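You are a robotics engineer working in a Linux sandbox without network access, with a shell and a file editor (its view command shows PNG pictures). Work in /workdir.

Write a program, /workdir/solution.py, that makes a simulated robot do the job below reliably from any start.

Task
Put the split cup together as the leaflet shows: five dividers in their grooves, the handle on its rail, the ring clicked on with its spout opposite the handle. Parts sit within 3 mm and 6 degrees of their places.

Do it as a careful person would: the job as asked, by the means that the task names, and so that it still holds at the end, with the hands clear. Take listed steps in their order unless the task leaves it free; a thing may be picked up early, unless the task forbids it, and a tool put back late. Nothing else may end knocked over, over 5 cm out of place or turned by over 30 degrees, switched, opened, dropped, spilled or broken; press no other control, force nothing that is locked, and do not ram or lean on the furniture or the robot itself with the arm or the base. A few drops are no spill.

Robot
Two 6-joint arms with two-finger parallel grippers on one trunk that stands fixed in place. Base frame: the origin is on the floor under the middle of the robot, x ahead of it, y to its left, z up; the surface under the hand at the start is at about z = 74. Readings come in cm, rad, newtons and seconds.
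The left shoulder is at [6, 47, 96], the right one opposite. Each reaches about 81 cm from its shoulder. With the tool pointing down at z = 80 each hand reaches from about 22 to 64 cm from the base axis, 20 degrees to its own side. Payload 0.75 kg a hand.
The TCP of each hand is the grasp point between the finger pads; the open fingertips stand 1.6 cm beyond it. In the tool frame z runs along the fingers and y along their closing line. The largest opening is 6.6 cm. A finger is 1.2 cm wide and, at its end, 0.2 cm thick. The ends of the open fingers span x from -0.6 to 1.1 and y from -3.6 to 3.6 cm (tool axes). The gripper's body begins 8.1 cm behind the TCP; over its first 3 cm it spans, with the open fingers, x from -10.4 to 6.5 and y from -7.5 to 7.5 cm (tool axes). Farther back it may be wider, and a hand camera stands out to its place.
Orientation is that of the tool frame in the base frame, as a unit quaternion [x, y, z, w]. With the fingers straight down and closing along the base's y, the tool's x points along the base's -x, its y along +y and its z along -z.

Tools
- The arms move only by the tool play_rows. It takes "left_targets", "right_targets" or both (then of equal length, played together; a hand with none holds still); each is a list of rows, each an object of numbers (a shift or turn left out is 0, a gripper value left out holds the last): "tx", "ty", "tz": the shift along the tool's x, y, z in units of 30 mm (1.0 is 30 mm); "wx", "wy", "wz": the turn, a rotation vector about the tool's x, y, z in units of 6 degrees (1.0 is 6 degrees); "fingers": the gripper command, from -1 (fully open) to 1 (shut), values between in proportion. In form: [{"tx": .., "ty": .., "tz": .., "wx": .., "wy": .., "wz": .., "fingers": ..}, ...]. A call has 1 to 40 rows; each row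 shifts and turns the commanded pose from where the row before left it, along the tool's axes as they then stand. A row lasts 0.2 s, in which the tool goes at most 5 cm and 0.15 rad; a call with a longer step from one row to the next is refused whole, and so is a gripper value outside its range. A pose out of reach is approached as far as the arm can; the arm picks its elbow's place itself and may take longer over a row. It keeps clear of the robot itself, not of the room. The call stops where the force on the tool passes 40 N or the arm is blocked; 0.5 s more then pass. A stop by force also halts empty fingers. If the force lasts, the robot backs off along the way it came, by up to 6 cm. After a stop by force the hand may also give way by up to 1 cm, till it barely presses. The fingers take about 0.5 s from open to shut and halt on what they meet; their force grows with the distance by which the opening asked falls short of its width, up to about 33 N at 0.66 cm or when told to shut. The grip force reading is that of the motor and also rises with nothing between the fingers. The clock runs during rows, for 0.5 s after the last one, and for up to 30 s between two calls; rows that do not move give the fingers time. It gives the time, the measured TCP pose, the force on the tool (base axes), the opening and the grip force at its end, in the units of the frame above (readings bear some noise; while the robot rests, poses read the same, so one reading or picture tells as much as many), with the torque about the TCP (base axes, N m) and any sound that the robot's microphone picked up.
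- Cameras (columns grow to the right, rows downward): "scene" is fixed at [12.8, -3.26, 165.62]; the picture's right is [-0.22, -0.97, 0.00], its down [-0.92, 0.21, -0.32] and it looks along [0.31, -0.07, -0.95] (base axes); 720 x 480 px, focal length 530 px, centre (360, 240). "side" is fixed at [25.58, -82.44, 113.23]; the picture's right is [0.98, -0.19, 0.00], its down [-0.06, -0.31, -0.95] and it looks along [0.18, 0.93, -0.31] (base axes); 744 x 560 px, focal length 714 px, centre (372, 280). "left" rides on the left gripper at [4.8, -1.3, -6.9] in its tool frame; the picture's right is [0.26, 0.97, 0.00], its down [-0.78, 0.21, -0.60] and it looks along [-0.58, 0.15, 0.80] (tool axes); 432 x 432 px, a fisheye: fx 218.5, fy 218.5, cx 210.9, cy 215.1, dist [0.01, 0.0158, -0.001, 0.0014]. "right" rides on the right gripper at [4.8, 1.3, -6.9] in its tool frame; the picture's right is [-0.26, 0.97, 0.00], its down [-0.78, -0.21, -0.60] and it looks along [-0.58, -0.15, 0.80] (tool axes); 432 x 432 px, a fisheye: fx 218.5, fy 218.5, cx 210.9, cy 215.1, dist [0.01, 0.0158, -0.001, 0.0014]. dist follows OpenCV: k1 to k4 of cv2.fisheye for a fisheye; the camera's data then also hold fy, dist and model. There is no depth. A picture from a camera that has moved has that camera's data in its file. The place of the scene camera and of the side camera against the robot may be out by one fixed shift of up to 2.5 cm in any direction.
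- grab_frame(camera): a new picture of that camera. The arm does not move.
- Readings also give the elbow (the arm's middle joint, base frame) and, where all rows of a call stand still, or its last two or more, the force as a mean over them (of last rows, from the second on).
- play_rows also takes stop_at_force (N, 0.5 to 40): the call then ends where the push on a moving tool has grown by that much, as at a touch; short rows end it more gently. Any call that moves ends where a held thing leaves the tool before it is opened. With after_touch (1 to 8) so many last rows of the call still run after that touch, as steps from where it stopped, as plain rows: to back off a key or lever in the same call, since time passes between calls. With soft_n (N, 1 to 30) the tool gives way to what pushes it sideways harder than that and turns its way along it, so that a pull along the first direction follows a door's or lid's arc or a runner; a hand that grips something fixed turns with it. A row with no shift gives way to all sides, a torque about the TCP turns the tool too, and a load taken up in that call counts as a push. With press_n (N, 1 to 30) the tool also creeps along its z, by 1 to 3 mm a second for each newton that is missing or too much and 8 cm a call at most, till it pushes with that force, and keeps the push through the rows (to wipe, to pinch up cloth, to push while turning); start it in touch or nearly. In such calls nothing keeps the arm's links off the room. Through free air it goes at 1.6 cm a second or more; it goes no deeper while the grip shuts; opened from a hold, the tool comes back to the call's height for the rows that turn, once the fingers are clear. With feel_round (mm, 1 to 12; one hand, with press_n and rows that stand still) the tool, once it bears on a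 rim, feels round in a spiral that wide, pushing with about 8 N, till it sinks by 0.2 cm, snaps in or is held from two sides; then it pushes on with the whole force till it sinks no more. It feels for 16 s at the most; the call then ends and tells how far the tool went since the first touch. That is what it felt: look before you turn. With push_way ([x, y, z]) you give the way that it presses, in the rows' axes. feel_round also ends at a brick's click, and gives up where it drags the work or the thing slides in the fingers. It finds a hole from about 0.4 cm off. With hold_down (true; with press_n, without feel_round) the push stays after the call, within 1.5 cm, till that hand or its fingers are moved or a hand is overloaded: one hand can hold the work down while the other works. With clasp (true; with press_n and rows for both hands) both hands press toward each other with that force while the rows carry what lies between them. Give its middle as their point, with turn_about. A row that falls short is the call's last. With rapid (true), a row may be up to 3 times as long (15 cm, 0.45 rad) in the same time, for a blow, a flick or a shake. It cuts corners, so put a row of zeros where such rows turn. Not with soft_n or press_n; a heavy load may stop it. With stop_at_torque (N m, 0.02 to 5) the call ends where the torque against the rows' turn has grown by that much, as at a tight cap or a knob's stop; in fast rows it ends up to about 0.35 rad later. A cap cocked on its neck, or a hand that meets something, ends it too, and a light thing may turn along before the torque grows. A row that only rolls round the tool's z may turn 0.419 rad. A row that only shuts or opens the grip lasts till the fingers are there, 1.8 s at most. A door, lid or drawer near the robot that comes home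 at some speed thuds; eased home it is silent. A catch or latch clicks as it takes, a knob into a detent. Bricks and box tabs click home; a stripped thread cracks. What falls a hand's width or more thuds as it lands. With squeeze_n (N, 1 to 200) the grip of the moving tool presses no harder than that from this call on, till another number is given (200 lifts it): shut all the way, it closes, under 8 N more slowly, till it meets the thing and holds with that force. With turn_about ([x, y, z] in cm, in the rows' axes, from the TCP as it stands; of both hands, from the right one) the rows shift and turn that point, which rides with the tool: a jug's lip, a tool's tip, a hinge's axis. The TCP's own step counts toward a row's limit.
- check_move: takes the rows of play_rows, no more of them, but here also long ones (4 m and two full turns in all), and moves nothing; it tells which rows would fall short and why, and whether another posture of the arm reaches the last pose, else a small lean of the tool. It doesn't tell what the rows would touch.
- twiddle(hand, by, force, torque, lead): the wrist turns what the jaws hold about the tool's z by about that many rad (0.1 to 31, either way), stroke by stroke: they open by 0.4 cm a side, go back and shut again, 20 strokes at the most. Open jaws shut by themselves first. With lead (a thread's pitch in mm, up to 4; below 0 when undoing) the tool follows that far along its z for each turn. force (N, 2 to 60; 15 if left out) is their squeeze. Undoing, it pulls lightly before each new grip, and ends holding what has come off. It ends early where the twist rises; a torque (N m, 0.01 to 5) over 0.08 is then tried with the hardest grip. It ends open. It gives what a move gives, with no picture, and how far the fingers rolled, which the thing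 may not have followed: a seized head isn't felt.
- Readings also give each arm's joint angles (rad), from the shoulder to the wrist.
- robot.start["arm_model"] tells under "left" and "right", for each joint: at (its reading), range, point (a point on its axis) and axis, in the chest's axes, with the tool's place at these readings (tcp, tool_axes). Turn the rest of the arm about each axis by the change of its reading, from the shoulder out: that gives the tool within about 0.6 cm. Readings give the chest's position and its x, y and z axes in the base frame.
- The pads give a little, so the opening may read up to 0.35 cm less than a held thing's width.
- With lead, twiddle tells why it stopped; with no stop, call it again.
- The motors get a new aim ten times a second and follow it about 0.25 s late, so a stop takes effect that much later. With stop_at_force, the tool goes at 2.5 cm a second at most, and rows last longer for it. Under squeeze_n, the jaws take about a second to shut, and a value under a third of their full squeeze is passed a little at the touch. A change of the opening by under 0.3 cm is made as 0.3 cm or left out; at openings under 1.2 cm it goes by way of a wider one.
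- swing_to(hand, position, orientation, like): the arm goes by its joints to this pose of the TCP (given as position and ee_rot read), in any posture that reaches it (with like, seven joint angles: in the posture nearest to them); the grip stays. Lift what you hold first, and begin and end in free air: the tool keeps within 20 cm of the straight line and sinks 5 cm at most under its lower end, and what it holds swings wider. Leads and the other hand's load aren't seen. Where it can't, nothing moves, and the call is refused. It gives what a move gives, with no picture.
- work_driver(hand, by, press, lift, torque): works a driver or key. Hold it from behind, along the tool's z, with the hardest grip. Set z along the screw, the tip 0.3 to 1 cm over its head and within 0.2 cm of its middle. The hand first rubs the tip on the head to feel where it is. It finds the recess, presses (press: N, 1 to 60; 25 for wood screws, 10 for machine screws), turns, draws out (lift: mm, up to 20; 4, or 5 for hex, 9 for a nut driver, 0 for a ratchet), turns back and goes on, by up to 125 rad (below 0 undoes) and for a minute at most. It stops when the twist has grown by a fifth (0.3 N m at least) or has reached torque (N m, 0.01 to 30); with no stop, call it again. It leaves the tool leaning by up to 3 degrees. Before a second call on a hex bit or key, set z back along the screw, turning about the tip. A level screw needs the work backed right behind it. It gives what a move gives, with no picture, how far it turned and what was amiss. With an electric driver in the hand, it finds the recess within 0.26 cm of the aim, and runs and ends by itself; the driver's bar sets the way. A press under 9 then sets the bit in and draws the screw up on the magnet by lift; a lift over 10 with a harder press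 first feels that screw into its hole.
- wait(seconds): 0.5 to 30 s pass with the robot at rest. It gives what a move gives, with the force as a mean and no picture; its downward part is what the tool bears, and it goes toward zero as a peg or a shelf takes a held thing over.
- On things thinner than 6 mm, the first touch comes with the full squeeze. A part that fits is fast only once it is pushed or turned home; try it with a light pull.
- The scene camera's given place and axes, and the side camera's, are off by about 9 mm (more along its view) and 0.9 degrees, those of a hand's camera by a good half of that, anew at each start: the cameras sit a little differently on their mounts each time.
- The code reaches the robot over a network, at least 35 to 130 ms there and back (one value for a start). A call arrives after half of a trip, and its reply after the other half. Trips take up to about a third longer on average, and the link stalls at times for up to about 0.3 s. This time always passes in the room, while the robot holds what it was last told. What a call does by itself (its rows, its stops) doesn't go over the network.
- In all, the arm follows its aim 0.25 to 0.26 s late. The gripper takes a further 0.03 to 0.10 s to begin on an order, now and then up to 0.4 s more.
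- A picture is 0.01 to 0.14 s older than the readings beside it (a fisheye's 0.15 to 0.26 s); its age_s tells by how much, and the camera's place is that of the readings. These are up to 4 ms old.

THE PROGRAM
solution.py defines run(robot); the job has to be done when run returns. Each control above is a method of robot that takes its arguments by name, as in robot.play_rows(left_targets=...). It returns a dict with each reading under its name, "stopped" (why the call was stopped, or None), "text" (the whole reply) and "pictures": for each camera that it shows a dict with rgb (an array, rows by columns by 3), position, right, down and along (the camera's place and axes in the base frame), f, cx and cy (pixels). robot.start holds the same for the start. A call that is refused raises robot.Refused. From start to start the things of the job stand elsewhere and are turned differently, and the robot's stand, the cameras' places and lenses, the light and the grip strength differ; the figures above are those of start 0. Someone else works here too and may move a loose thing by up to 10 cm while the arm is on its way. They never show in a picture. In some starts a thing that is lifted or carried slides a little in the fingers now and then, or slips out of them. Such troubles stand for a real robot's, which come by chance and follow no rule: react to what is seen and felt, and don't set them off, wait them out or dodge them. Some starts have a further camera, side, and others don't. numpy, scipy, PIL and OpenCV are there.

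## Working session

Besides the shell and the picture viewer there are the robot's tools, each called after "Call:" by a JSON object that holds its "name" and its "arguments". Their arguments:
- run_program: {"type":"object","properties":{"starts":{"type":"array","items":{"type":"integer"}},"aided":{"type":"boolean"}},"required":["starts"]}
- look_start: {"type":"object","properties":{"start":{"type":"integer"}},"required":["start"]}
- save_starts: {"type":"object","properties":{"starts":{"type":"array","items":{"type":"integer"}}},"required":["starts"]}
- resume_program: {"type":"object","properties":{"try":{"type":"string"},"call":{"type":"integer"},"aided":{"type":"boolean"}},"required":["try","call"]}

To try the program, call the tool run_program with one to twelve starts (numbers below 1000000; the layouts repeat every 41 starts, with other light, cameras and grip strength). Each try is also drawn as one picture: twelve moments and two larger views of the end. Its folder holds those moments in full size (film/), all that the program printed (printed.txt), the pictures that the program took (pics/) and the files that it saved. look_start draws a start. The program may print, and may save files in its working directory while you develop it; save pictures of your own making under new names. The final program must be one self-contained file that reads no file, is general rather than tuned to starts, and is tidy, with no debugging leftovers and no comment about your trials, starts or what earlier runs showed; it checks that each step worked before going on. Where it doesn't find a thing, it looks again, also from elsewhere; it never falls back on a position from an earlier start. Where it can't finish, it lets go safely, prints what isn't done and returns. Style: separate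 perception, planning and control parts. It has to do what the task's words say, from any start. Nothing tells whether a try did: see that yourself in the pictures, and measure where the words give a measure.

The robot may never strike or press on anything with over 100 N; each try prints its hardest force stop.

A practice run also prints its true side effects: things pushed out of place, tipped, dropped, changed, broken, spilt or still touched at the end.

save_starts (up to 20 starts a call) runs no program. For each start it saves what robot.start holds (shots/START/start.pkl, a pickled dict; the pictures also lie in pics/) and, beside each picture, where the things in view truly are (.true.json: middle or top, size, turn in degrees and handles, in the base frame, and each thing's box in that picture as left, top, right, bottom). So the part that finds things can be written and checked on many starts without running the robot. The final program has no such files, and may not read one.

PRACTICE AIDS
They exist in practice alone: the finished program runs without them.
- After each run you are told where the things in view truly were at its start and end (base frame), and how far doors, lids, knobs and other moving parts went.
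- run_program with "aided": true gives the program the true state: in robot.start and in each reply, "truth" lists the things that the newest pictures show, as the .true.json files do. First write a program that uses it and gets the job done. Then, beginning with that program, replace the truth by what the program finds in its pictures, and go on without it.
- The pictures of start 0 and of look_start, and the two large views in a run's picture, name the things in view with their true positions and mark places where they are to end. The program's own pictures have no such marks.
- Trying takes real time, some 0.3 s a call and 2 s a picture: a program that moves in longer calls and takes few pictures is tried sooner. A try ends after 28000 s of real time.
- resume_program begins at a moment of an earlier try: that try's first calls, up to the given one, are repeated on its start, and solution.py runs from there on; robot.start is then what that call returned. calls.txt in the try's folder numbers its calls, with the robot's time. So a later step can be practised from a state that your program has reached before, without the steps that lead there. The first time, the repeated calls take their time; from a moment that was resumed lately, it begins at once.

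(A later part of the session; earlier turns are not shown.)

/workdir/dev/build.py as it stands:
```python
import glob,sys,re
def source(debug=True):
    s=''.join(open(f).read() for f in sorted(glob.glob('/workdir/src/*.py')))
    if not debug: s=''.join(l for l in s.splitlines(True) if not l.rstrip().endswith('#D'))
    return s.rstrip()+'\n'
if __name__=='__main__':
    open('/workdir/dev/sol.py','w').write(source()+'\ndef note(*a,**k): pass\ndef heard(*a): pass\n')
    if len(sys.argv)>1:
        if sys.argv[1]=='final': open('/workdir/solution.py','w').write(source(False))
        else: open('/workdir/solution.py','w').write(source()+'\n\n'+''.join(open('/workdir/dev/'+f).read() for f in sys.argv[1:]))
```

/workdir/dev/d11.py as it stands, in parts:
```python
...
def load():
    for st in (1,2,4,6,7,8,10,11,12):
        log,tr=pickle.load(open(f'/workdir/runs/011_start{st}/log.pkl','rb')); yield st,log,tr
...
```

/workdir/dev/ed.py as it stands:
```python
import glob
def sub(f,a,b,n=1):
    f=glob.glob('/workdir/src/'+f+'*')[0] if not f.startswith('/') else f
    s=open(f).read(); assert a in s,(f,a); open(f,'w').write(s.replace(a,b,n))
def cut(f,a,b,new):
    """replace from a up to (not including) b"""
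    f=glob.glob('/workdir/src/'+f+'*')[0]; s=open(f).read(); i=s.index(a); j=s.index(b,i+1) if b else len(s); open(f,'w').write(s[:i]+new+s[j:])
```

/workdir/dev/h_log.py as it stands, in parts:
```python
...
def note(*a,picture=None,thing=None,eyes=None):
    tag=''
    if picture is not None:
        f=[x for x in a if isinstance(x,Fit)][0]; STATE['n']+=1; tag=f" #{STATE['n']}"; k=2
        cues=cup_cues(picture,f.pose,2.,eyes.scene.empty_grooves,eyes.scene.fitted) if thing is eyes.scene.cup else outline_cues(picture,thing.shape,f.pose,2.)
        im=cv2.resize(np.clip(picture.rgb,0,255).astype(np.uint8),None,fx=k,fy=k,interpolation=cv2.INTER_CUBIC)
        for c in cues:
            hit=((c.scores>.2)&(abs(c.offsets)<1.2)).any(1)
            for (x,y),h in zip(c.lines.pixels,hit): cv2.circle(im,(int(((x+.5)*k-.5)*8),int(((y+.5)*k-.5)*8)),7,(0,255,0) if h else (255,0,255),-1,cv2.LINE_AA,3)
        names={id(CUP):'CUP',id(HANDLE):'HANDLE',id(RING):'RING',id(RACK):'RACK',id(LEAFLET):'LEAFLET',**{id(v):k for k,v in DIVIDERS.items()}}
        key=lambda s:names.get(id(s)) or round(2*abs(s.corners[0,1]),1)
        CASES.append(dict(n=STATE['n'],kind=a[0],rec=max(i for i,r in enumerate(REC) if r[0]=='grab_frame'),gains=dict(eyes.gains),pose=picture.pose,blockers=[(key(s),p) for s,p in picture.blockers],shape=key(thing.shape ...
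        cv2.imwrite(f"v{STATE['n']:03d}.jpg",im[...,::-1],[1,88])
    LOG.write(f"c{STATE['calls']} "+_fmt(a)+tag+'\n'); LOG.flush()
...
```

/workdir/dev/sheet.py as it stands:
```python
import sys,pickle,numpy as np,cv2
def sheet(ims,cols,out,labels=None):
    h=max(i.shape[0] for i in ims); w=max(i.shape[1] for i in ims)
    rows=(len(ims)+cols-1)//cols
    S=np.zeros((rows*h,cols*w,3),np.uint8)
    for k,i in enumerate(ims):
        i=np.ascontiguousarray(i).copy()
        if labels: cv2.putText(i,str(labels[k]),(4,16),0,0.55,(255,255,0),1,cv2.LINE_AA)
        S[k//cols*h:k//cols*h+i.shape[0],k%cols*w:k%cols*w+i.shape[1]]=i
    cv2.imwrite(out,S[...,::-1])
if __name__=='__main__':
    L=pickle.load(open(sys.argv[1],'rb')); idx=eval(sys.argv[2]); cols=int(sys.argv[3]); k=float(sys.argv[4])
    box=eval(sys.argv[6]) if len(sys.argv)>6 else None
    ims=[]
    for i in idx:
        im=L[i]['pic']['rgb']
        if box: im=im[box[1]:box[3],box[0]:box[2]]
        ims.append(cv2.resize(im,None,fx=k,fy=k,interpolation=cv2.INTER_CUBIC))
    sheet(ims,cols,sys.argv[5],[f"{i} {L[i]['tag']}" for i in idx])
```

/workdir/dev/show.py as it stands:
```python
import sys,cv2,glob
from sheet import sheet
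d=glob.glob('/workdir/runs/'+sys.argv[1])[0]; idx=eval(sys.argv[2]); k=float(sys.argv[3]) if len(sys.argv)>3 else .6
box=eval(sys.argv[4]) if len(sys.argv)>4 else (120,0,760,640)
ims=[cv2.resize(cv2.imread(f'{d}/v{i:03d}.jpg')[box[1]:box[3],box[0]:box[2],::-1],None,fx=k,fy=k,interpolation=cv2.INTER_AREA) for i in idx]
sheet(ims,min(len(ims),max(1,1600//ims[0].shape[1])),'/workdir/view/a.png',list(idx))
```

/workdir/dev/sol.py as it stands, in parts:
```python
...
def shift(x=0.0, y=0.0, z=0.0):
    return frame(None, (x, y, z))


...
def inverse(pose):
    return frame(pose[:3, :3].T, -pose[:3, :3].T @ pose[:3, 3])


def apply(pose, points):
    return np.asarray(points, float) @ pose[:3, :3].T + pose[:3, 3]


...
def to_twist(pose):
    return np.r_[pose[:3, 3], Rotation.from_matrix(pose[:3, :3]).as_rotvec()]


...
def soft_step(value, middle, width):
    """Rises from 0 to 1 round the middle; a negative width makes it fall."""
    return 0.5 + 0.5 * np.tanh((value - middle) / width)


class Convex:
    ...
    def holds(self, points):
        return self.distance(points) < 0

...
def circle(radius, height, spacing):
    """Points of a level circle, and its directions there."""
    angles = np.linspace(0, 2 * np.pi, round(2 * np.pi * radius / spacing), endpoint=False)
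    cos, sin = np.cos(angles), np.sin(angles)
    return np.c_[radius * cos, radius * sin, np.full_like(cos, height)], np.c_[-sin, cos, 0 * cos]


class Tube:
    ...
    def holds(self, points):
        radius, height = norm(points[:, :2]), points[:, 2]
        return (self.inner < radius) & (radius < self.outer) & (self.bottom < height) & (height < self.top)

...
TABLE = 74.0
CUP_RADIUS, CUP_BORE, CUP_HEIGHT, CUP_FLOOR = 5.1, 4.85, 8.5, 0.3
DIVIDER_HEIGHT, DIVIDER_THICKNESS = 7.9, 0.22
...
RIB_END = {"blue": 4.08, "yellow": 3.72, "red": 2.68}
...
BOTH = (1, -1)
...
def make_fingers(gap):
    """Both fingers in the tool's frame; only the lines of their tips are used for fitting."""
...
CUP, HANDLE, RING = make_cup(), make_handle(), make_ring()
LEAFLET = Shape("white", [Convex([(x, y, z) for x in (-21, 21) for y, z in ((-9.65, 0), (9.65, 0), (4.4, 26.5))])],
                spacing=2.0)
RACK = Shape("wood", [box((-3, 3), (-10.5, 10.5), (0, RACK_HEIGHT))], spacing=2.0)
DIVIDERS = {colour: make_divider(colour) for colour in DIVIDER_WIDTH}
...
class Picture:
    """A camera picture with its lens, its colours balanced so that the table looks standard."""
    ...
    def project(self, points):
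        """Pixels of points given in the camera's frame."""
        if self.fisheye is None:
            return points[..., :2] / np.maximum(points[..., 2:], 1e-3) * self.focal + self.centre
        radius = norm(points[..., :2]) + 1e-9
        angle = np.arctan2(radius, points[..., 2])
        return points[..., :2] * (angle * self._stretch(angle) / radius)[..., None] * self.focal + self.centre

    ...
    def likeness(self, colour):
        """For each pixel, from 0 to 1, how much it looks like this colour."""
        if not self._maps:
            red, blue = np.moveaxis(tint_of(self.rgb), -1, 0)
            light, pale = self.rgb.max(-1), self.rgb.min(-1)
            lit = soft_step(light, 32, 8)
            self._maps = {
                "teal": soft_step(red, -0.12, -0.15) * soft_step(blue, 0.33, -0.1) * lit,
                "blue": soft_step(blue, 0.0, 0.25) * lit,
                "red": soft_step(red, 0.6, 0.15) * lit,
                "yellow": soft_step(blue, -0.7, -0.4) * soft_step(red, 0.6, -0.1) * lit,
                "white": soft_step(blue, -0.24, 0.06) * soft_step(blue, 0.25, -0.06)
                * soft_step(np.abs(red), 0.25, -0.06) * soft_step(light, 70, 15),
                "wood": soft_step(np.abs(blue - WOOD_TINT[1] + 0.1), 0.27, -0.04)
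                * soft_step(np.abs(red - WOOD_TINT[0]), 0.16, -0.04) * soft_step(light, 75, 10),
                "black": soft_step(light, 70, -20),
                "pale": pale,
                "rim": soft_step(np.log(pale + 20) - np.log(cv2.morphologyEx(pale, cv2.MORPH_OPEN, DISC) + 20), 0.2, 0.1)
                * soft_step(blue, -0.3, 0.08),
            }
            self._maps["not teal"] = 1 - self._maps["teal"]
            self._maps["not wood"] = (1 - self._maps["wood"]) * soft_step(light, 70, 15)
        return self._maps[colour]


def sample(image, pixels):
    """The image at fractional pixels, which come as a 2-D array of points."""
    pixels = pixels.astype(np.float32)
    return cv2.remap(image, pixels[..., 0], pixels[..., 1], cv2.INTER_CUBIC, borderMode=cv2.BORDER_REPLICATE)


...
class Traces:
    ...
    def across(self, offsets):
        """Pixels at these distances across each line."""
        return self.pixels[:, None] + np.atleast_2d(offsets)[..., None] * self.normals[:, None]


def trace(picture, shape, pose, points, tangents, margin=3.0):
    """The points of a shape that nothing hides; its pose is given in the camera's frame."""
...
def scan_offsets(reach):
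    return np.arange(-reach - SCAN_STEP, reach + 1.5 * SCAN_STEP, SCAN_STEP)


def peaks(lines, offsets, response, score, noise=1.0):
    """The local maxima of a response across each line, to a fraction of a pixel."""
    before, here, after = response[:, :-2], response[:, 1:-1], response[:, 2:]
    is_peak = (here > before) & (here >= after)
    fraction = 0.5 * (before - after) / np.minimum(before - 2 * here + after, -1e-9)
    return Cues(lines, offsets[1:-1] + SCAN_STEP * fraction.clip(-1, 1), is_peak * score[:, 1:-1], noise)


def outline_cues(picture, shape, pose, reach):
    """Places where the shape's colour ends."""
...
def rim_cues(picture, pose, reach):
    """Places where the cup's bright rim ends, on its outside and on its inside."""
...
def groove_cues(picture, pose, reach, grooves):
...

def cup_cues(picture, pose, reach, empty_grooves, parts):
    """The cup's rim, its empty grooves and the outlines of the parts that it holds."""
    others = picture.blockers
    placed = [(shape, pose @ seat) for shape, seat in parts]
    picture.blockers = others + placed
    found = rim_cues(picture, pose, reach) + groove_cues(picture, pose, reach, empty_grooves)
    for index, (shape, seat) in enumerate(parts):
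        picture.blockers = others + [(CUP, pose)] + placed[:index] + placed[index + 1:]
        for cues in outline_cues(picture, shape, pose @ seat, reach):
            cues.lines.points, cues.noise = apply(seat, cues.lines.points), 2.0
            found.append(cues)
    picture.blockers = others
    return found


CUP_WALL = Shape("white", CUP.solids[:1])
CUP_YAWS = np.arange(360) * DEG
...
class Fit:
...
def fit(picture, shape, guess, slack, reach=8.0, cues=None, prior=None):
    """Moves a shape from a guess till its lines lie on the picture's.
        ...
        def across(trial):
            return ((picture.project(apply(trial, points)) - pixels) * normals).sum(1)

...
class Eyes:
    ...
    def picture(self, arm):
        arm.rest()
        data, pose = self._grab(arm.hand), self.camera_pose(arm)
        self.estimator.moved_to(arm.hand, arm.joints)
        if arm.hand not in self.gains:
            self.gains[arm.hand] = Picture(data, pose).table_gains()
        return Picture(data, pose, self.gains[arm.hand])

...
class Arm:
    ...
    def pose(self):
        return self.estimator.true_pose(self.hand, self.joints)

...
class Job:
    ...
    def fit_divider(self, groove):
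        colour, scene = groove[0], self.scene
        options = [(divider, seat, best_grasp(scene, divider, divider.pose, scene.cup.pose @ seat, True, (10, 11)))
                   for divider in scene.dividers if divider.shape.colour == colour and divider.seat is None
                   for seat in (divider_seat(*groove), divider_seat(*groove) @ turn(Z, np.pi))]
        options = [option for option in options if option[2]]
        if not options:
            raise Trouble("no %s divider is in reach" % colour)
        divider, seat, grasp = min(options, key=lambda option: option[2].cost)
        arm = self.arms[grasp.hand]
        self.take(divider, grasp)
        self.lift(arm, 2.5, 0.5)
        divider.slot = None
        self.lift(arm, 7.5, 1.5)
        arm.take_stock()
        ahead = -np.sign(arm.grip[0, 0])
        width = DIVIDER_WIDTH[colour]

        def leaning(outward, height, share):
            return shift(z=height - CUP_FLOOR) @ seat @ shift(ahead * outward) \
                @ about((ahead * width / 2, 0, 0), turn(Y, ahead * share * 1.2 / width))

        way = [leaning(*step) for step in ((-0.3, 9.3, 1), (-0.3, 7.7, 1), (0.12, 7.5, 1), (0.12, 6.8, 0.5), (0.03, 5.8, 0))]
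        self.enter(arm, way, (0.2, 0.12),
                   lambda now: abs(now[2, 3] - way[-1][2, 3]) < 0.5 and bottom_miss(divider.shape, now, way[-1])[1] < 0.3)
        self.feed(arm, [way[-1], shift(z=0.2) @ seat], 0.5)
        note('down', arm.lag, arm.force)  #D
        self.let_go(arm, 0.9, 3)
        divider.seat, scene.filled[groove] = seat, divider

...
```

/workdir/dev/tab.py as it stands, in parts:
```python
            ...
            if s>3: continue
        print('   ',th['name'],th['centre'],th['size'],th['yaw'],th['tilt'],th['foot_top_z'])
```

```bash
cd /workdir; d=$(ls -d runs/* | tail -1); grep -v "approach\|locate.*divider" $d/log.txt | tail -n +52 | grep -v "locate cup\|grip .* divider\|TRUTH .* divider" | cut -c1-190
```

```text
c86 hover [0.11, 0.08] 0.05
c89    TRUTH split cup (28.0, -1.8, 78.2, -71.0, 0)
c89 entered 0.48 <0.07 0.03 0.44 | 0.3 0.3 0.4> [0.07, 0.06]
c90 down 0.10 [0.6, 0.8, 1.7]
c97    TRUTH split cup (27.7, -1.9, 78.2, -71.0, 0)
c97 rack 0.81 (39.00 8.25 74.00 yaw -112.0 lean 0.0)
c106 shut yellow divider 0.12 -0.25 <0.01 0.12 -0.02 | 0.1 0.3 -0.1>
c111    TRUTH divider rack (38.3, 7.7, 75.1, -113.0, 0)
c120 hover [0.11, 0.11] -0.22
c123    TRUTH split cup (27.6, -2.2, 78.2, -72.0, 0)
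c123 entered 0.41 <0.21 0.01 -0.33 | -0.7 -0.9 -0.9> [0.21, 0.08]
c124 down 0.13 [1.4, 0.0, 3.4]
c131    TRUTH split cup (27.7, -2.3, 78.2, -70.0, 0)
c131 rack 0.84 (38.25 7.00 74.00 yaw -112.0 lean 0.0)
c137 shut red divider 0.12 0.05 <0.17 -0.01 0.05 | -0.0 0.2 -0.0>
c151 hover [0.11, 0.25] -0.18
c157 hover [0.16, 0.03] -0.07
c160    TRUTH split cup (27.8, -2.1, 78.2, -70.0, 0)
c160 entered 0.29 <0.24 0.04 0.30 | 0.2 -0.3 -0.3> [0.24, 0.05]
c161 down 0.42 [0.0, 0.6, 2.8]
c168    TRUTH split cup (28.2, -1.9, 78.2, -71.0, 0)
c168 rack 0.71 (38.50 7.50 74.00 yaw -112.0 lean 0.0)
c174 shut red divider 0.12 -0.08 <-0.32 0.12 0.04 | -0.1 -0.2 0.4>
c179    TRUTH divider rack (38.1, 7.8, 75.1, -113.0, 0)
c188 hover [0.37, 0.17] -0.29
c194 hover [0.02, 0.05] 0.13
c197    TRUTH split cup (28.0, -2.5, 78.2, -72.0, 0)
c197 entered 0.28 <0.24 0.02 0.28 | 1.0 -3.9 -1.4> [0.25, 0.1]
c198 down 0.96 [0.1, -2.4, 5.7]
c204    TRUTH split cup (27.8, -2.9, 78.2, -71.0, 0)
c204 locate handle [sup 0.89 n 113] #62
c208 locate handle [sup 0.86 n 186] #63
c211 locate handle [sup 0.90 n 177] #64
c213 shut handle 1.41 -0.27 <0.07 -0.12 -0.12 | -0.3 -0.3 0.1>
c217    TRUTH cup handle (30.6, -9.3, 89.2, -71.0, 2)
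c217 grip handle [sup 0.85 n 112] (0.54 0.04 5.07 yaw 179.7 lean 179.2) #65
c220    TRUTH cup handle (30.3, -9.5, 86.8, -71.0, 2)
c220 grip handle [sup 0.91 n 120] (0.54 0.04 5.07 yaw 179.6 lean 179.2) #67
c223    TRUTH cup handle (30.1, -9.4, 86.3, -71.0, 2)
c223 grip handle [sup 0.91 n 120] (0.54 0.05 5.07 yaw 179.8 lean 179.0) #69
c223 hover [0.1, 0.04] -0.05
c226    TRUTH split cup (27.7, -2.7, 78.2, -71.0, 0)
c226    TRUTH cup handle (30.0, -9.2, 82.9, -70.0, 2)
c226 grip handle [sup 0.95 n 81] (0.52 0.05 5.09 yaw 179.7 lean 178.9) #71
c226 entered 0.14 <0.01 -0.13 0.10 | -0.5 -0.3 0.6> [0.02, 0.16]
c227 down 0.26 [-0.6, -0.1, 3.0]
c232    TRUTH split cup (27.7, -2.5, 78.2, -70.0, 0)
c232    TRUTH cup handle (30.1, -9.1, 78.1, -70.0, 1)
c232 locate ring [sup 0.97 n 517] #73
c236 locate ring [sup 0.96 n 657] #74
c239 locate ring [sup 0.92 n 424] #75
c241 shut ring 1.08 0.01 <0.06 -0.01 0.02 | -0.1 0.2 0.1>
c245    TRUTH spout ring (28.0, -0.8, 86.6, -71.0, 12)
c245 grip ring [sup 0.95 n 337] (0.10 0.01 3.55 yaw -89.8 lean 177.0) #76
c248    TRUTH spout ring (27.9, -0.7, 86.0, -71.0, 9)
c248 grip ring [sup 0.95 n 337] (0.10 0.01 3.55 yaw -89.8 lean 176.9) #78
c254    TRUTH spout ring (27.9, -0.8, 85.1, -71.0, 9)
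c254 grip ring [sup 0.94 n 335] (0.10 0.02 3.54 yaw -89.8 lean 176.8) #80
```

```bash
cd /workdir/dev; tail -8 ../runs/013_start0/log.txt; python3 show.py 013_start0 "(69,70,72,77,79,81)" .8 "(110,0,750,560)"
```

```text
c245 grip ring [sup 0.95 n 337] (0.10 0.01 3.55 yaw -89.8 lean 177.0) #76
c245 locate cup [sup 0.74 n 182] #77
c248    TRUTH spout ring (27.9, -0.7, 86.0, -71.0, 9)
c248 grip ring [sup 0.95 n 337] (0.10 0.01 3.55 yaw -89.8 lean 176.9) #78
c248 locate cup [sup 0.71 n 170] #79
c254    TRUTH spout ring (27.9, -0.8, 85.1, -71.0, 9)
c254 grip ring [sup 0.94 n 335] (0.10 0.02 3.54 yaw -89.8 lean 176.8) #80
c254 locate cup [sup 0.53 n 33] #81
```

View /workdir/view/a.png

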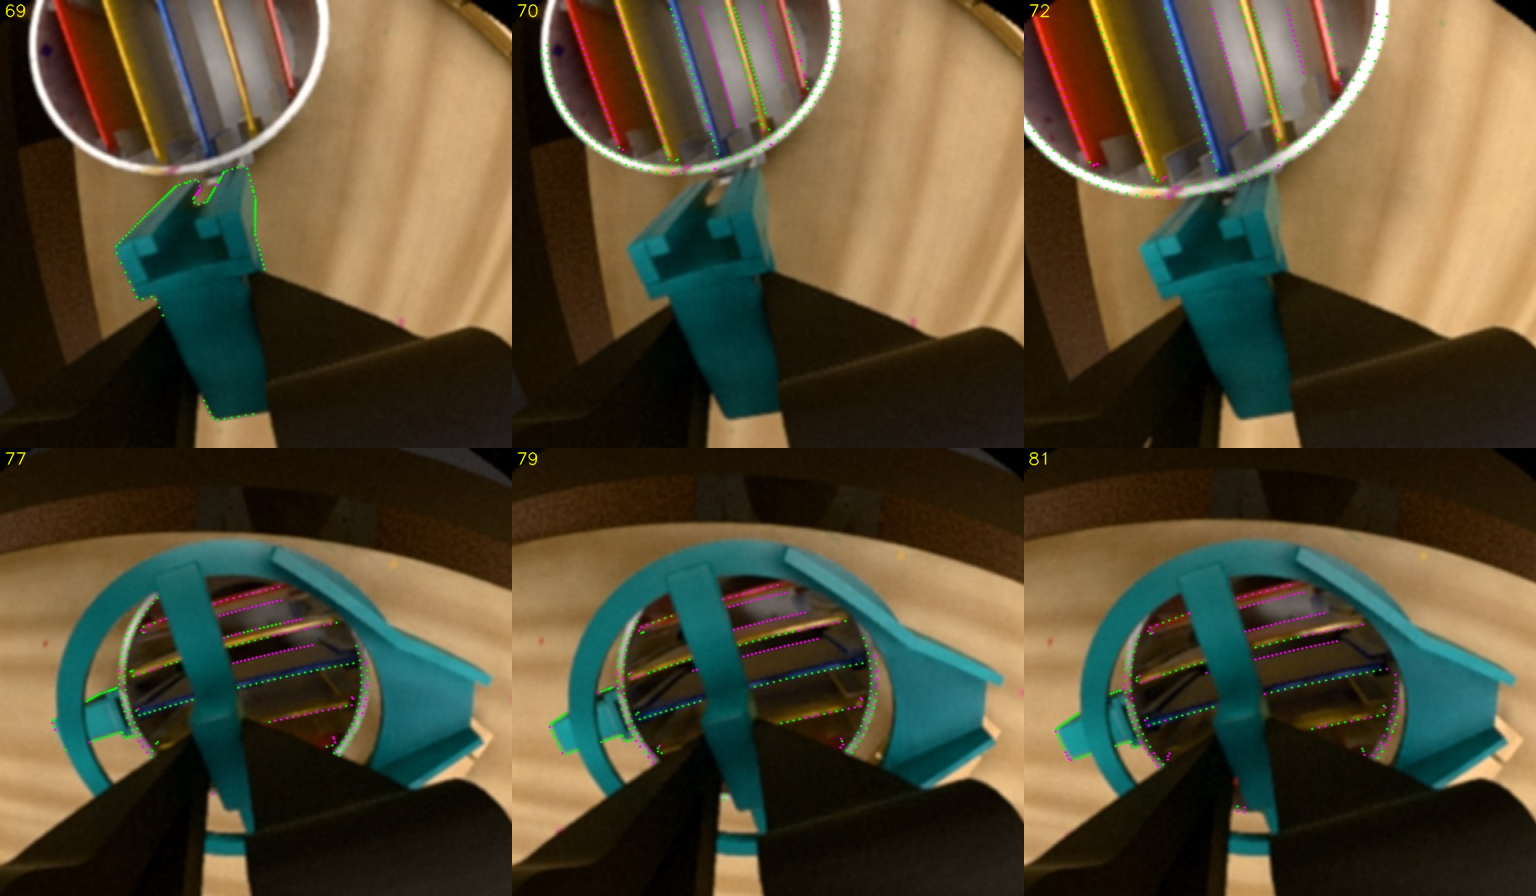

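```bash
cd /workdir/dev; python3 - <<'E'
from ed import *
sub('20','''                "pale": pale,
''','''                "pale": pale,
                "vivid": light - pale,
''')
cut('20','def cup_cues','CUP_WALL =','''def top_cues(picture, shape, pose, reach):
    """Places where a divider's top edge shows as a vivid line; its faces only mirror what is round them."""
    along = np.arange(0.15, RIB_END[shape.colour], 0.3)
    points = np.array([(end * x, 0, DIVIDER_HEIGHT) for x in along for end in BOTH])
    lines = trace(picture, shape, pose, points, np.tile(X, (len(points), 1)))
    if not len(lines):
        return []
    offsets, vivid = scan_offsets(reach), picture.likeness("vivid")
    half = np.abs(((picture.project(apply(pose, lines.points + DIVIDER_THICKNESS / 2 * Y)) - lines.pixels) * lines.normals).sum(1))
    before, here, after = (sample(vivid, lines.across(offsets + side * (half[:, None] + 1.5))) for side in (-1, 0, 1))
    ridge = here - (before + after) / 2
    coloured = sample(picture.likeness(shape.colour), lines.across(offsets))
    return [peaks(lines, offsets, ridge, soft_step(coloured, 0.35, 0.15) * ridge.clip(0) / (np.abs(ridge) + 5))]


def part_cues(picture, shape, pose, reach):
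    """Lines of a part that sits in the cup."""
    return (top_cues if shape in DIVIDERS.values() else outline_cues)(picture, shape, pose, reach)


def cup_cues(picture, pose, reach, empty_grooves, parts):
    """The cup's rim, its empty grooves and the parts that it holds."""
    others = picture.blockers
    placed = [(shape, pose @ seat) for shape, seat in parts]
    picture.blockers = others + placed
    found = rim_cues(picture, pose, reach) + groove_cues(picture, pose, reach, empty_grooves)
    for index, (shape, seat) in enumerate(parts):
        picture.blockers = others + [(CUP, pose)] + placed[:index] + placed[index + 1:]
        for cues in part_cues(picture, shape, pose @ seat, reach):
            cues.lines.points, cues.noise = apply(seat, cues.lines.points), 1.5
            found.append(cues)
    picture.blockers = others
    return found


''')
E
python3 build.py; cat > cases.py <<'E'
import pickle,glob,sys
from sol import *
from t3x import cue_draw
from sheet import sheet
SH=dict(CUP=CUP,HANDLE=HANDLE,RING=RING,RACK=RACK,LEAFLET=LEAFLET,**DIVIDERS)
shp=lambda k:SH[k] if isinstance(k,str) else make_fingers(k)
def cases(pat,pick=lambda c:True):
    for d in sorted(glob.glob('/workdir/runs/'+pat)):
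        try: start,REC,C=pickle.load(open(d+'/rec.pkl','rb'))
        except Exception: continue
        for c in C:
            c['run']=d.split('/')[-1]
            if not pick(c): continue
            (h,data),=REC[c['rec']][1]['pictures'].items()
            p=Picture(data,c['pose'],c['gains'][h]); p.blockers=[(shp(k),P) for k,P in c['blockers']]
            s=shp(c['shape']); parts=[(shp(k),P) for k,P in c['fitted']]
            cues=functools.partial(cup_cues,empty_grooves=c['empty'],parts=parts) if s is CUP else (lambda p,po,r,s=s:outline_cues(p,s,po,r))
            yield c,p,s,cues
E
cat > t3x.py <<'E'
import numpy as np,cv2
def cue_draw(p,cues,k=2,w=110):
    im=np.clip(p.rgb,0,255).astype(np.uint8); im=cv2.resize(im,None,fx=k,fy=k,interpolation=cv2.INTER_CUBIC); allp=[]
    for c in cues:
        hit=((c.scores>.2)&(abs(c.offsets)<1.2)).any(1)
        for (x,y),h in zip(c.lines.pixels,hit): cv2.circle(im,(int(((x+.5)*k-.5)*8),int(((y+.5)*k-.5)*8)),7,(0,255,0) if h else (255,0,255),-1,cv2.LINE_AA,3)
        allp.append(c.lines.pixels)
    c=np.vstack(allp+[np.zeros((0,2))]); c=(c.min(0)+c.max(0))/2 if len(c) else np.array([216,216])
    x=int(np.clip(c[0],w,432-w)); y=int(np.clip(c[1],w,432-w)); return im[(y-w)*k:(y+w)*k,(x-w)*k:(x+w)*k]
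E
cat > t7.py <<'E'
from cases import *
ims=[];labs=[];out=[]
for c,p,s,cues in cases(sys.argv[1],eval('lambda c:'+sys.argv[2])):
    f=fit(p,s,c['fit'],[.2,.2,.2,.02,.02,.03],6,cues); pv=shift(*s.pivot); d=to_twist(inverse(c['fit']@pv)@f.pose@pv)
    out.append(f"{c['n']}:{c['support']:.2f}>{f.support:.2f}")
    if c['n'] in eval(sys.argv[3]): ims.append(cue_draw(p,cues(p,f.pose,2.),3,85)); labs.append(c['n'])
print(' '.join(out))
if ims: sheet(ims,3,'../view/a.png',labs)
E
python3 t7.py 013* "c['shape']=='CUP' and c['n']>19" "(60,70,72,77,79,81)"
```

```text
20:0.93>0.95 22:0.89>0.91 24:0.90>0.89 26:0.82>0.80 31:0.97>0.98 33:0.97>0.98 35:0.92>0.95 37:0.82>0.83 41:0.88>0.97 43:0.84>0.94 45:0.86>0.94 47:0.86>0.91 49:0.80>0.86 53:0.93>0.97 55:0.89>0.95 57:0.90>0.95 59:0.90>0.96 61:0.71>0.73 66:0.80>0.95 68:0.83>0.93 70:0.82>0.91 72:0.86>0.92 77:0.74>0.84 79:0.71>0.84 81:0.53>0.66
```

View /workdir/view/a.png

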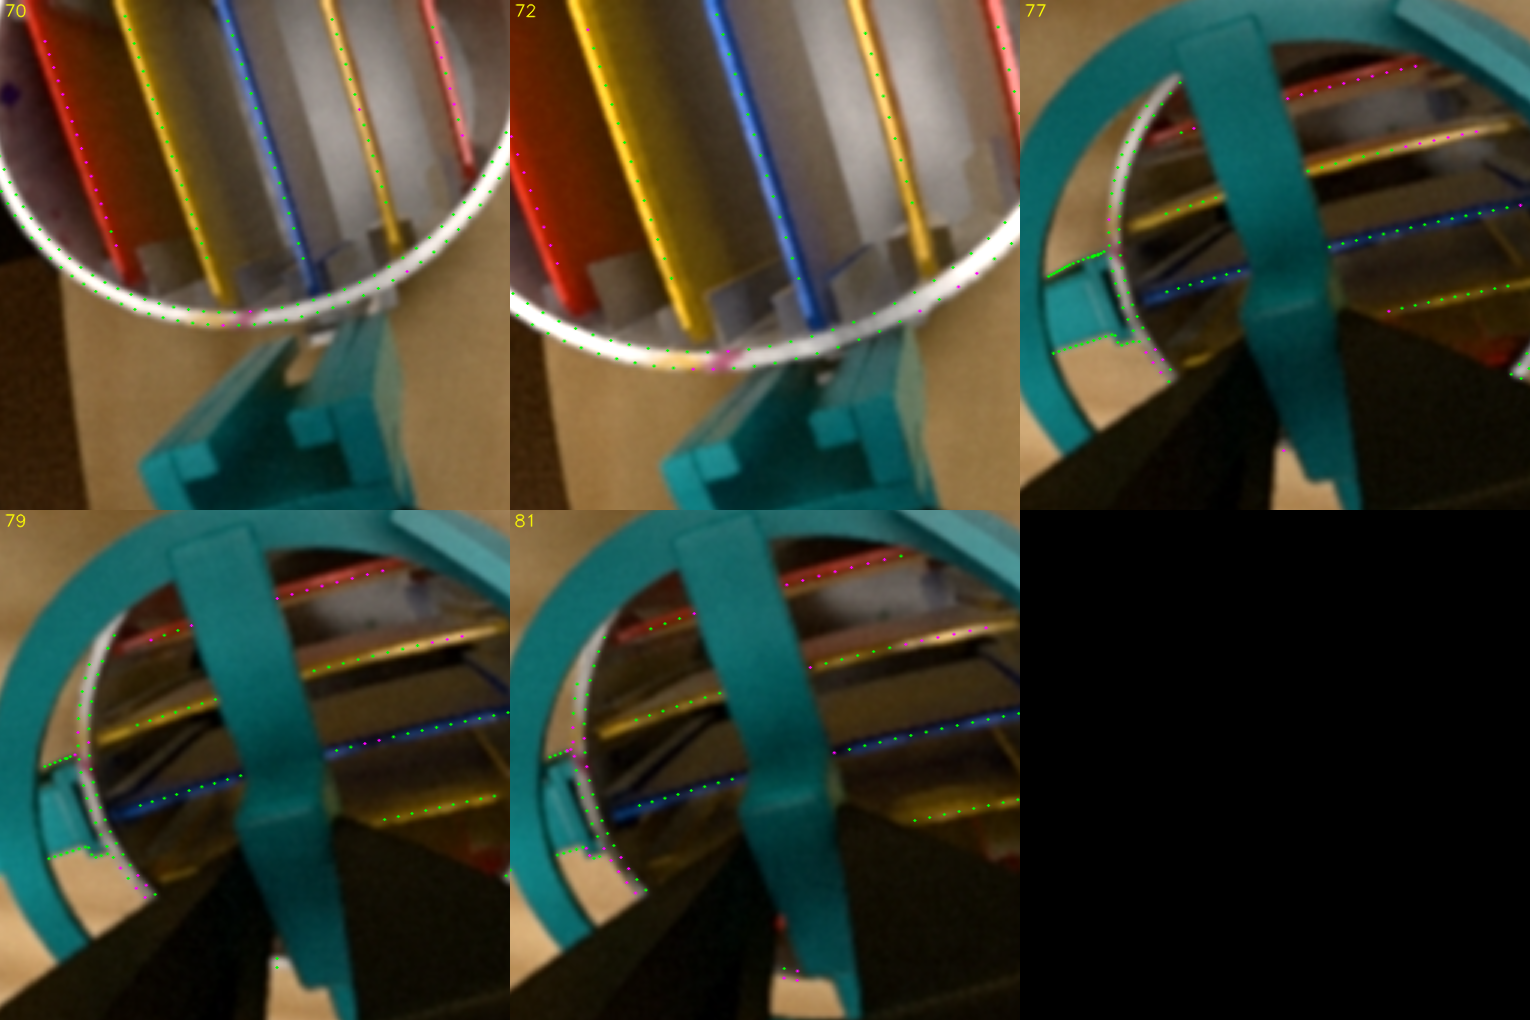

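```bash
cd /workdir/dev; python3 - <<'E'
import pickle
s,R,C=pickle.load(open('../runs/013_start0/rec.pkl','rb'))
print([(t['name'],t['foot_top_z']) for t in [r for n,r in R if n=='grab_frame'][-1]['truth']])
from ed import *
sub('10','5.1, 4.85, 8.5, 0.3','5.1, 4.85, 8.5, 0.4')
sub('60','shift(z=0.2) @ seat], 0.5)','shift(z=0.8) @ seat], 0.5)')
E
python3 build.py h_log.py
```

```text
[('split cup', [74.0, 82.5]), ('blue divider', [74.5, 82.4]), ('yellow divider', [74.5, 82.4]), ('yellow divider', [74.5, 82.4]), ('red divider', [74.5, 82.4]), ('red divider', [74.5, 82.4]), ('cup handle', [75.1, 81.0]), ('spout ring', [82.8, 87.5]), ('divider rack', [74.0, 76.2]), ('red painting', [74.0, 75.6]), ('purple painting', [74.0, 75.6]), ('split cup leaflet', [74.0, 100.5])]
```

Call:
{"name": "run_program", "arguments": {"starts": [0], "aided": true}}

```text
start 0: the program ran to its end; ended at 312 s after 203 calls; force stops 0; side effects: split narrow2 is still touched; picture: runs/014_start0/film.png
truly, at the start (base frame, cm): split cup middle [35.2, -11.7, 78.2], turned -19.0 degrees; blue divider middle [38.4, 7.7, 78.5], turned -112.0 degrees; yellow divider middle [46.3, 4.4, 78.5], turned -112.0 degrees; yellow divider middle [30.8, 10.8, 78.5], turned -112.0 degrees; red divider middle [34.5, 9.3, 78.5], turned -112.0 degrees; red divider middle [42.3, 6.1, 78.5], turned -112.0 degrees; cup handle middle [47.2, -7.8, 76.9], turned 14.0 degrees; spout ring middle [42.1, -28.7, 75.3], turned 179.0 degrees; divider rack middle [38.5, 7.7, 75.1], turned -112.0 degrees; split cup leaflet middle [70.7, -7.2, 87.3], turned -70.0 degrees
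truly, at the end (base frame, cm): split cup middle [28.4, -1.9, 78.2], turned -77.0 degrees; blue divider middle [28.3, -1.2, 78.4], turned -67.0 degrees; yellow divider middle [26.7, -1.9, 78.4], turned -67.0 degrees; yellow divider middle [29.8, -0.5, 78.4], turned -67.0 degrees; red divider middle [34.3, 9.5, 78.5], turned -113.0 degrees; red divider middle [30.7, -0.2, 89.2], turned -64.0 degrees; cup handle middle [47.2, -7.8, 76.9], turned 14.0 degrees; spout ring middle [42.1, -28.7, 75.3], turned 179.0 degrees; divider rack middle [38.3, 7.8, 75.1], turned -113.0 degrees; hub disc middle [50.6, -73.5, 74.7], turned -90.0 degrees; split cup leaflet middle [70.7, -7.2, 87.3], turned -70.0 degrees; spindle knob middle [57.6, -67.5, 74.9], turned -90.0 degrees
Not done: the red divider doesn't go in
calls 203 t 311.9 cpu 21
```

```bash
cd /workdir; d=$(ls -d runs/* | tail -1); grep "entered\|down" $d/log.txt;  sed -n '/shut ring/,$p' $d/log.txt | cut -c1-250
```

```text
c28 set down 0.32 74.09
c58 entered 0.11 <0.01 0.04 0.07 | 0.0 -0.1 0.5> [0.01, 0.07]
c59 down 0.00 [0.0, 0.5, 2.3]
c90 entered 0.32 <0.09 -0.03 0.33 | 0.0 0.2 0.1> [0.09, 0.05]
c91 down -0.02 [-0.5, 0.1, 2.1]
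c125 entered 0.31 <-0.05 0.00 0.17 | -0.3 -0.3 -0.2> [0.05, 0.02]
c126 down 0.03 [1.3, -0.3, 1.6]
c155 entered 0.21 <-0.00 -0.46 0.17 | 0.1 -0.4 -1.2> [0.01, 0.53]
c170 entered 0.58 <0.50 -0.39 -0.00 | -0.0 -0.8 -1.8> [0.51, 0.49]
c186 entered 0.48 <0.10 -0.55 0.50 | -0.1 -0.4 -0.6> [0.1, 0.58]
c202 entered 0.15 <0.48 -0.43 0.12 | 0.0 -2.7 -1.0> [0.49, 0.48]
```

```bash
cd /workdir; sed -n '/c13[0-9]/,/c171/p' runs/014_start0/log.txt | cut -c1-150
```

```text
c132    TRUTH split cup (27.7, -2.4, 78.2, -73.0, 0)
c132    TRUTH blue divider (27.5, -1.7, 78.4, -64.0, 0)
c132    TRUTH yellow divider (26.1, -2.5, 78.4, -63.0, 1)
c132    TRUTH yellow divider (29.0, -1.0, 78.4, -64.0, 0)
c132 rack 0.84 (38.75 8.00 74.00 yaw -112.0 lean 0.0)
c132 locate red divider [sup 0.83 n 89] #42
c132 approach red divider 6 0.97
c136 locate red divider [sup 0.90 n 82] #43
c136 approach red divider 2.60 0.28
c138 shut red divider 0.12 0.08 <0.08 -0.03 0.08 | 0.4 -0.3 -0.4>
c143    TRUTH red divider (34.3, 9.5, 78.5, -113.0, 2)
c143    TRUTH red divider (31.2, -0.4, 90.3, -63.0, 11)
c143    TRUTH divider rack (38.3, 7.8, 75.1, -113.0, 0)
c143 grip red divider [sup 0.76 n 67] (2.83 0.03 7.31 yaw -179.8 lean 159.0) #44
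c143 locate cup [sup 0.91 n 222] #45
c146    TRUTH red divider (30.6, -0.9, 88.5, -63.0, 12)
c146 grip red divider [sup 0.84 n 74] (2.94 0.01 7.27 yaw -179.7 lean 158.2) #46
c146 locate cup [sup 0.92 n 231] #47
c152    TRUTH red divider (30.7, -0.8, 87.8, -63.0, 11)
c152 grip red divider [sup 0.88 n 77] (2.95 0.01 7.26 yaw -179.8 lean 158.2) #48
c152 locate cup [sup 0.91 n 228] #49
c152 hover [0.0, 0.1] 0.00
c155    TRUTH split cup (28.0, -2.5, 78.2, -76.0, 0)
c155    TRUTH blue divider (27.7, -1.9, 78.4, -66.0, 1)
c155    TRUTH yellow divider (26.3, -2.6, 78.4, -66.0, 0)
c155    TRUTH yellow divider (29.3, -1.2, 78.4, -66.0, 0)
c155    TRUTH red divider (30.4, -0.7, 83.9, -65.0, 1)
c155 grip red divider [sup 0.68 n 45] (2.90 0.00 7.28 yaw -179.7 lean 158.7) #50
c155 locate cup [sup 0.76 n 186] #51
c155 entered 0.21 <-0.00 -0.46 0.17 | 0.1 -0.4 -1.2> [0.01, 0.53]
c159    TRUTH split cup (27.9, -2.3, 78.2, -74.0, 0)
c159    TRUTH blue divider (27.6, -1.6, 78.4, -65.0, 0)
c159    TRUTH yellow divider (26.2, -2.4, 78.4, -64.0, 0)
c159    TRUTH yellow divider (29.2, -0.9, 78.4, -65.0, 0)
c159    TRUTH red divider (30.8, -1.0, 90.0, -64.0, 11)
c159 grip red divider [sup 0.95 n 84] (2.92 0.01 7.22 yaw -179.8 lean 158.5) #52
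c159 locate cup [sup 0.95 n 247] #53
c162    TRUTH red divider (31.1, -0.8, 88.5, -64.0, 11)
c162 grip red divider [sup 0.89 n 78] (2.92 0.01 7.23 yaw -179.8 lean 158.5) #54
c162 locate cup [sup 0.97 n 248] #55
c167    TRUTH red divider (30.9, -0.7, 87.5, -64.0, 12)
c167 grip red divider [sup 0.84 n 74] (2.94 0.01 7.22 yaw -179.9 lean 158.4) #56
c167 locate cup [sup 0.95 n 238] #57
c167 hover [0.06, 0.03] -0.17
c170    TRUTH split cup (28.1, -2.5, 78.2, -77.0, 0)
c170    TRUTH blue divider (28.0, -1.9, 78.4, -67.0, 0)
c170    TRUTH yellow divider (26.4, -2.6, 78.4, -67.0, 0)
c170    TRUTH yellow divider (29.5, -1.2, 78.4, -67.0, 0)
c170    TRUTH red divider (30.6, -0.8, 84.2, -64.0, 1)
c170 grip red divider [sup 0.85 n 45] (2.66 0.08 7.87 yaw -178.8 lean 159.2) #58
c170 locate cup [sup 0.75 n 182] #59
c170 entered 0.58 <0.50 -0.39 -0.00 | -0.0 -0.8 -1.8> [0.51, 0.49]
c174    TRUTH split cup (28.0, -2.1, 78.2, -76.0, 0)
c174    TRUTH blue divider (27.9, -1.4, 78.4, -67.0, 1)
c174    TRUTH yellow divider (26.4, -2.1, 78.4, -66.0, 1)
c174    TRUTH yellow divider (29.4, -0.8, 78.4, -67.0, 1)
c174    TRUTH red divider (30.8, -0.4, 90.9, -63.0, 12)
c174 grip red divider [sup 0.91 n 72] (2.92 0.05 7.79 yaw -179.4 lean 157.3) #60
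c174 locate cup [sup 0.87 n 203] #61
c177    TRUTH red divider (31.1, -0.8, 89.2, -63.0, 10)
c177 grip red divider [sup 0.87 n 69] (2.98 0.04 7.72 yaw -179.5 lean 157.0) #62
c177 locate cup [sup 0.87 n 212] #63
c183    TRUTH red divider (31.0, -0.4, 88.0, -63.0, 10)
c183 grip red divider [sup 0.84 n 67] (2.99 0.04 7.66 yaw -179.7 lean 157.2) #64
c183 locate cup [sup 0.82 n 195] #65
c183 hover [0.11, 0.05] -0.12
c186    TRUTH split cup (28.2, -2.1, 78.2, -78.0, 0)
c186    TRUTH blue divider (28.1, -1.4, 78.4, -68.0, 0)
c186    TRUTH yellow divider (26.6, -2.1, 78.4, -68.0, 0)
c186    TRUTH yellow divider (29.7, -0.8, 78.4, -68.0, 0)
c186    TRUTH red divider (30.6, -0.4, 84.6, -64.0, 0)
c186 grip red divider [sup 0.88 n 53] (2.99 0.03 7.60 yaw -179.6 lean 157.4) #66
c186 locate cup [sup 0.76 n 185] #67
c186 entered 0.48 <0.10 -0.55 0.50 | -0.1 -0.4 -0.6> [0.1, 0.58]
c190    TRUTH split cup (28.2, -2.0, 78.2, -77.0, 0)
c190    TRUTH blue divider (28.1, -1.3, 78.4, -68.0, 0)
c190    TRUTH yellow divider (26.6, -2.0, 78.4, -67.0, 0)
c190    TRUTH yellow divider (29.6, -0.7, 78.4, -67.0, 0)
c190    TRUTH red divider (31.3, -0.3, 90.7, -64.0, 11)
c190 grip red divider [sup 0.85 n 68] (2.94 0.03 7.61 yaw -179.5 lean 157.5) #68
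c190 locate cup [sup 0.87 n 205] #69
c193    TRUTH red divider (31.4, -0.4, 88.9, -63.0, 10)
c193 grip red divider [sup 0.82 n 67] (2.95 0.03 7.55 yaw -179.6 lean 157.6) #70
c193 locate cup [sup 0.85 n 207] #71
c199    TRUTH red divider (31.4, -0.4, 88.3, -63.0, 10)
c199 grip red divider [sup 0.84 n 69] (2.95 0.03 7.51 yaw -179.7 lean 157.7) #72
c199 locate cup [sup 0.84 n 201] #73
c199 hover [0.11, 0.1] 0.25
c202    TRUTH split cup (28.4, -2.0, 78.2, -78.0, 0)
c202    TRUTH blue divider (28.2, -1.3, 78.4, -68.0, 0)
c202    TRUTH yellow divider (26.7, -2.0, 78.4, -68.0, 0)
c202    TRUTH yellow divider (29.8, -0.7, 78.4, -68.0, 0)
c202    TRUTH red divider (30.8, -0.2, 84.2, -64.0, 0)
c202 grip red divider [sup 0.82 n 46] (2.63 0.05 7.69 yaw -179.2 lean 160.0) #74
c202 locate cup [sup 0.77 n 185] #75
c202 entered 0.15 <0.48 -0.43 0.12 | 0.0 -2.7 -1.0> [0.49, 0.48]
```

```bash
cd /workdir; sed -n '/c12 /,/c59/p' runs/014_start0/log.txt | grep -v divider | cut -c1-150; cd dev; python3 show.py 014_start0 "(1,3,6,10,12,14)" .8 "(110,0,750,500)"
```

```text
c12 locate cup [sup 0.90 n 155] #1
c12 examine 336 -23 2.97 0.61 0.00
c12 cup plan (28.00 -2.00 74.00 yaw -65.8 lean 0.0) right 0.66 68.14 51.71
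c16 locate cup [sup 0.93 n 185] #2
c16 approach cup 6 0.82
c19 locate cup [sup 0.82 n 147] #3
c19 approach cup 2.60 0.14
c21 shut cup 0.20 -0.05 <-0.08 -0.09 -0.01 | -0.1 0.1 0.2>
c24    TRUTH split cup (35.6, -12.0, 80.0, -25.0, 0)
c24 grip cup [sup 0.75 n 71] (0.34 -4.96 8.30 yaw 0.0 lean 179.8) #4
c27    TRUTH split cup (27.8, -2.9, 79.5, -72.0, 1)
c27 grip cup [sup 0.72 n 68] (0.33 -4.95 8.31 yaw 0.0 lean 179.7) #5
c28 set down 0.32 74.09
c32    TRUTH split cup (28.0, -2.4, 78.2, -73.0, 0)
c32 locate cup [sup 0.81 n 141] #6
c36 rack 0.88 (38.75 7.50 74.00 yaw -112.0 lean 0.0)
c47 locate cup [sup 0.92 n 172] #10
c50 locate cup [sup 0.86 n 172] #12
c55 locate cup [sup 0.95 n 197] #14
c55 hover [0.05, 0.06] 0.06
c58    TRUTH split cup (27.9, -2.3, 78.2, -73.0, 0)
c58 locate cup [sup 0.83 n 169] #16
c58 entered 0.11 <0.01 0.04 0.07 | 0.0 -0.1 0.5> [0.01, 0.07]
c59 down 0.00 [0.0, 0.5, 2.3]
```

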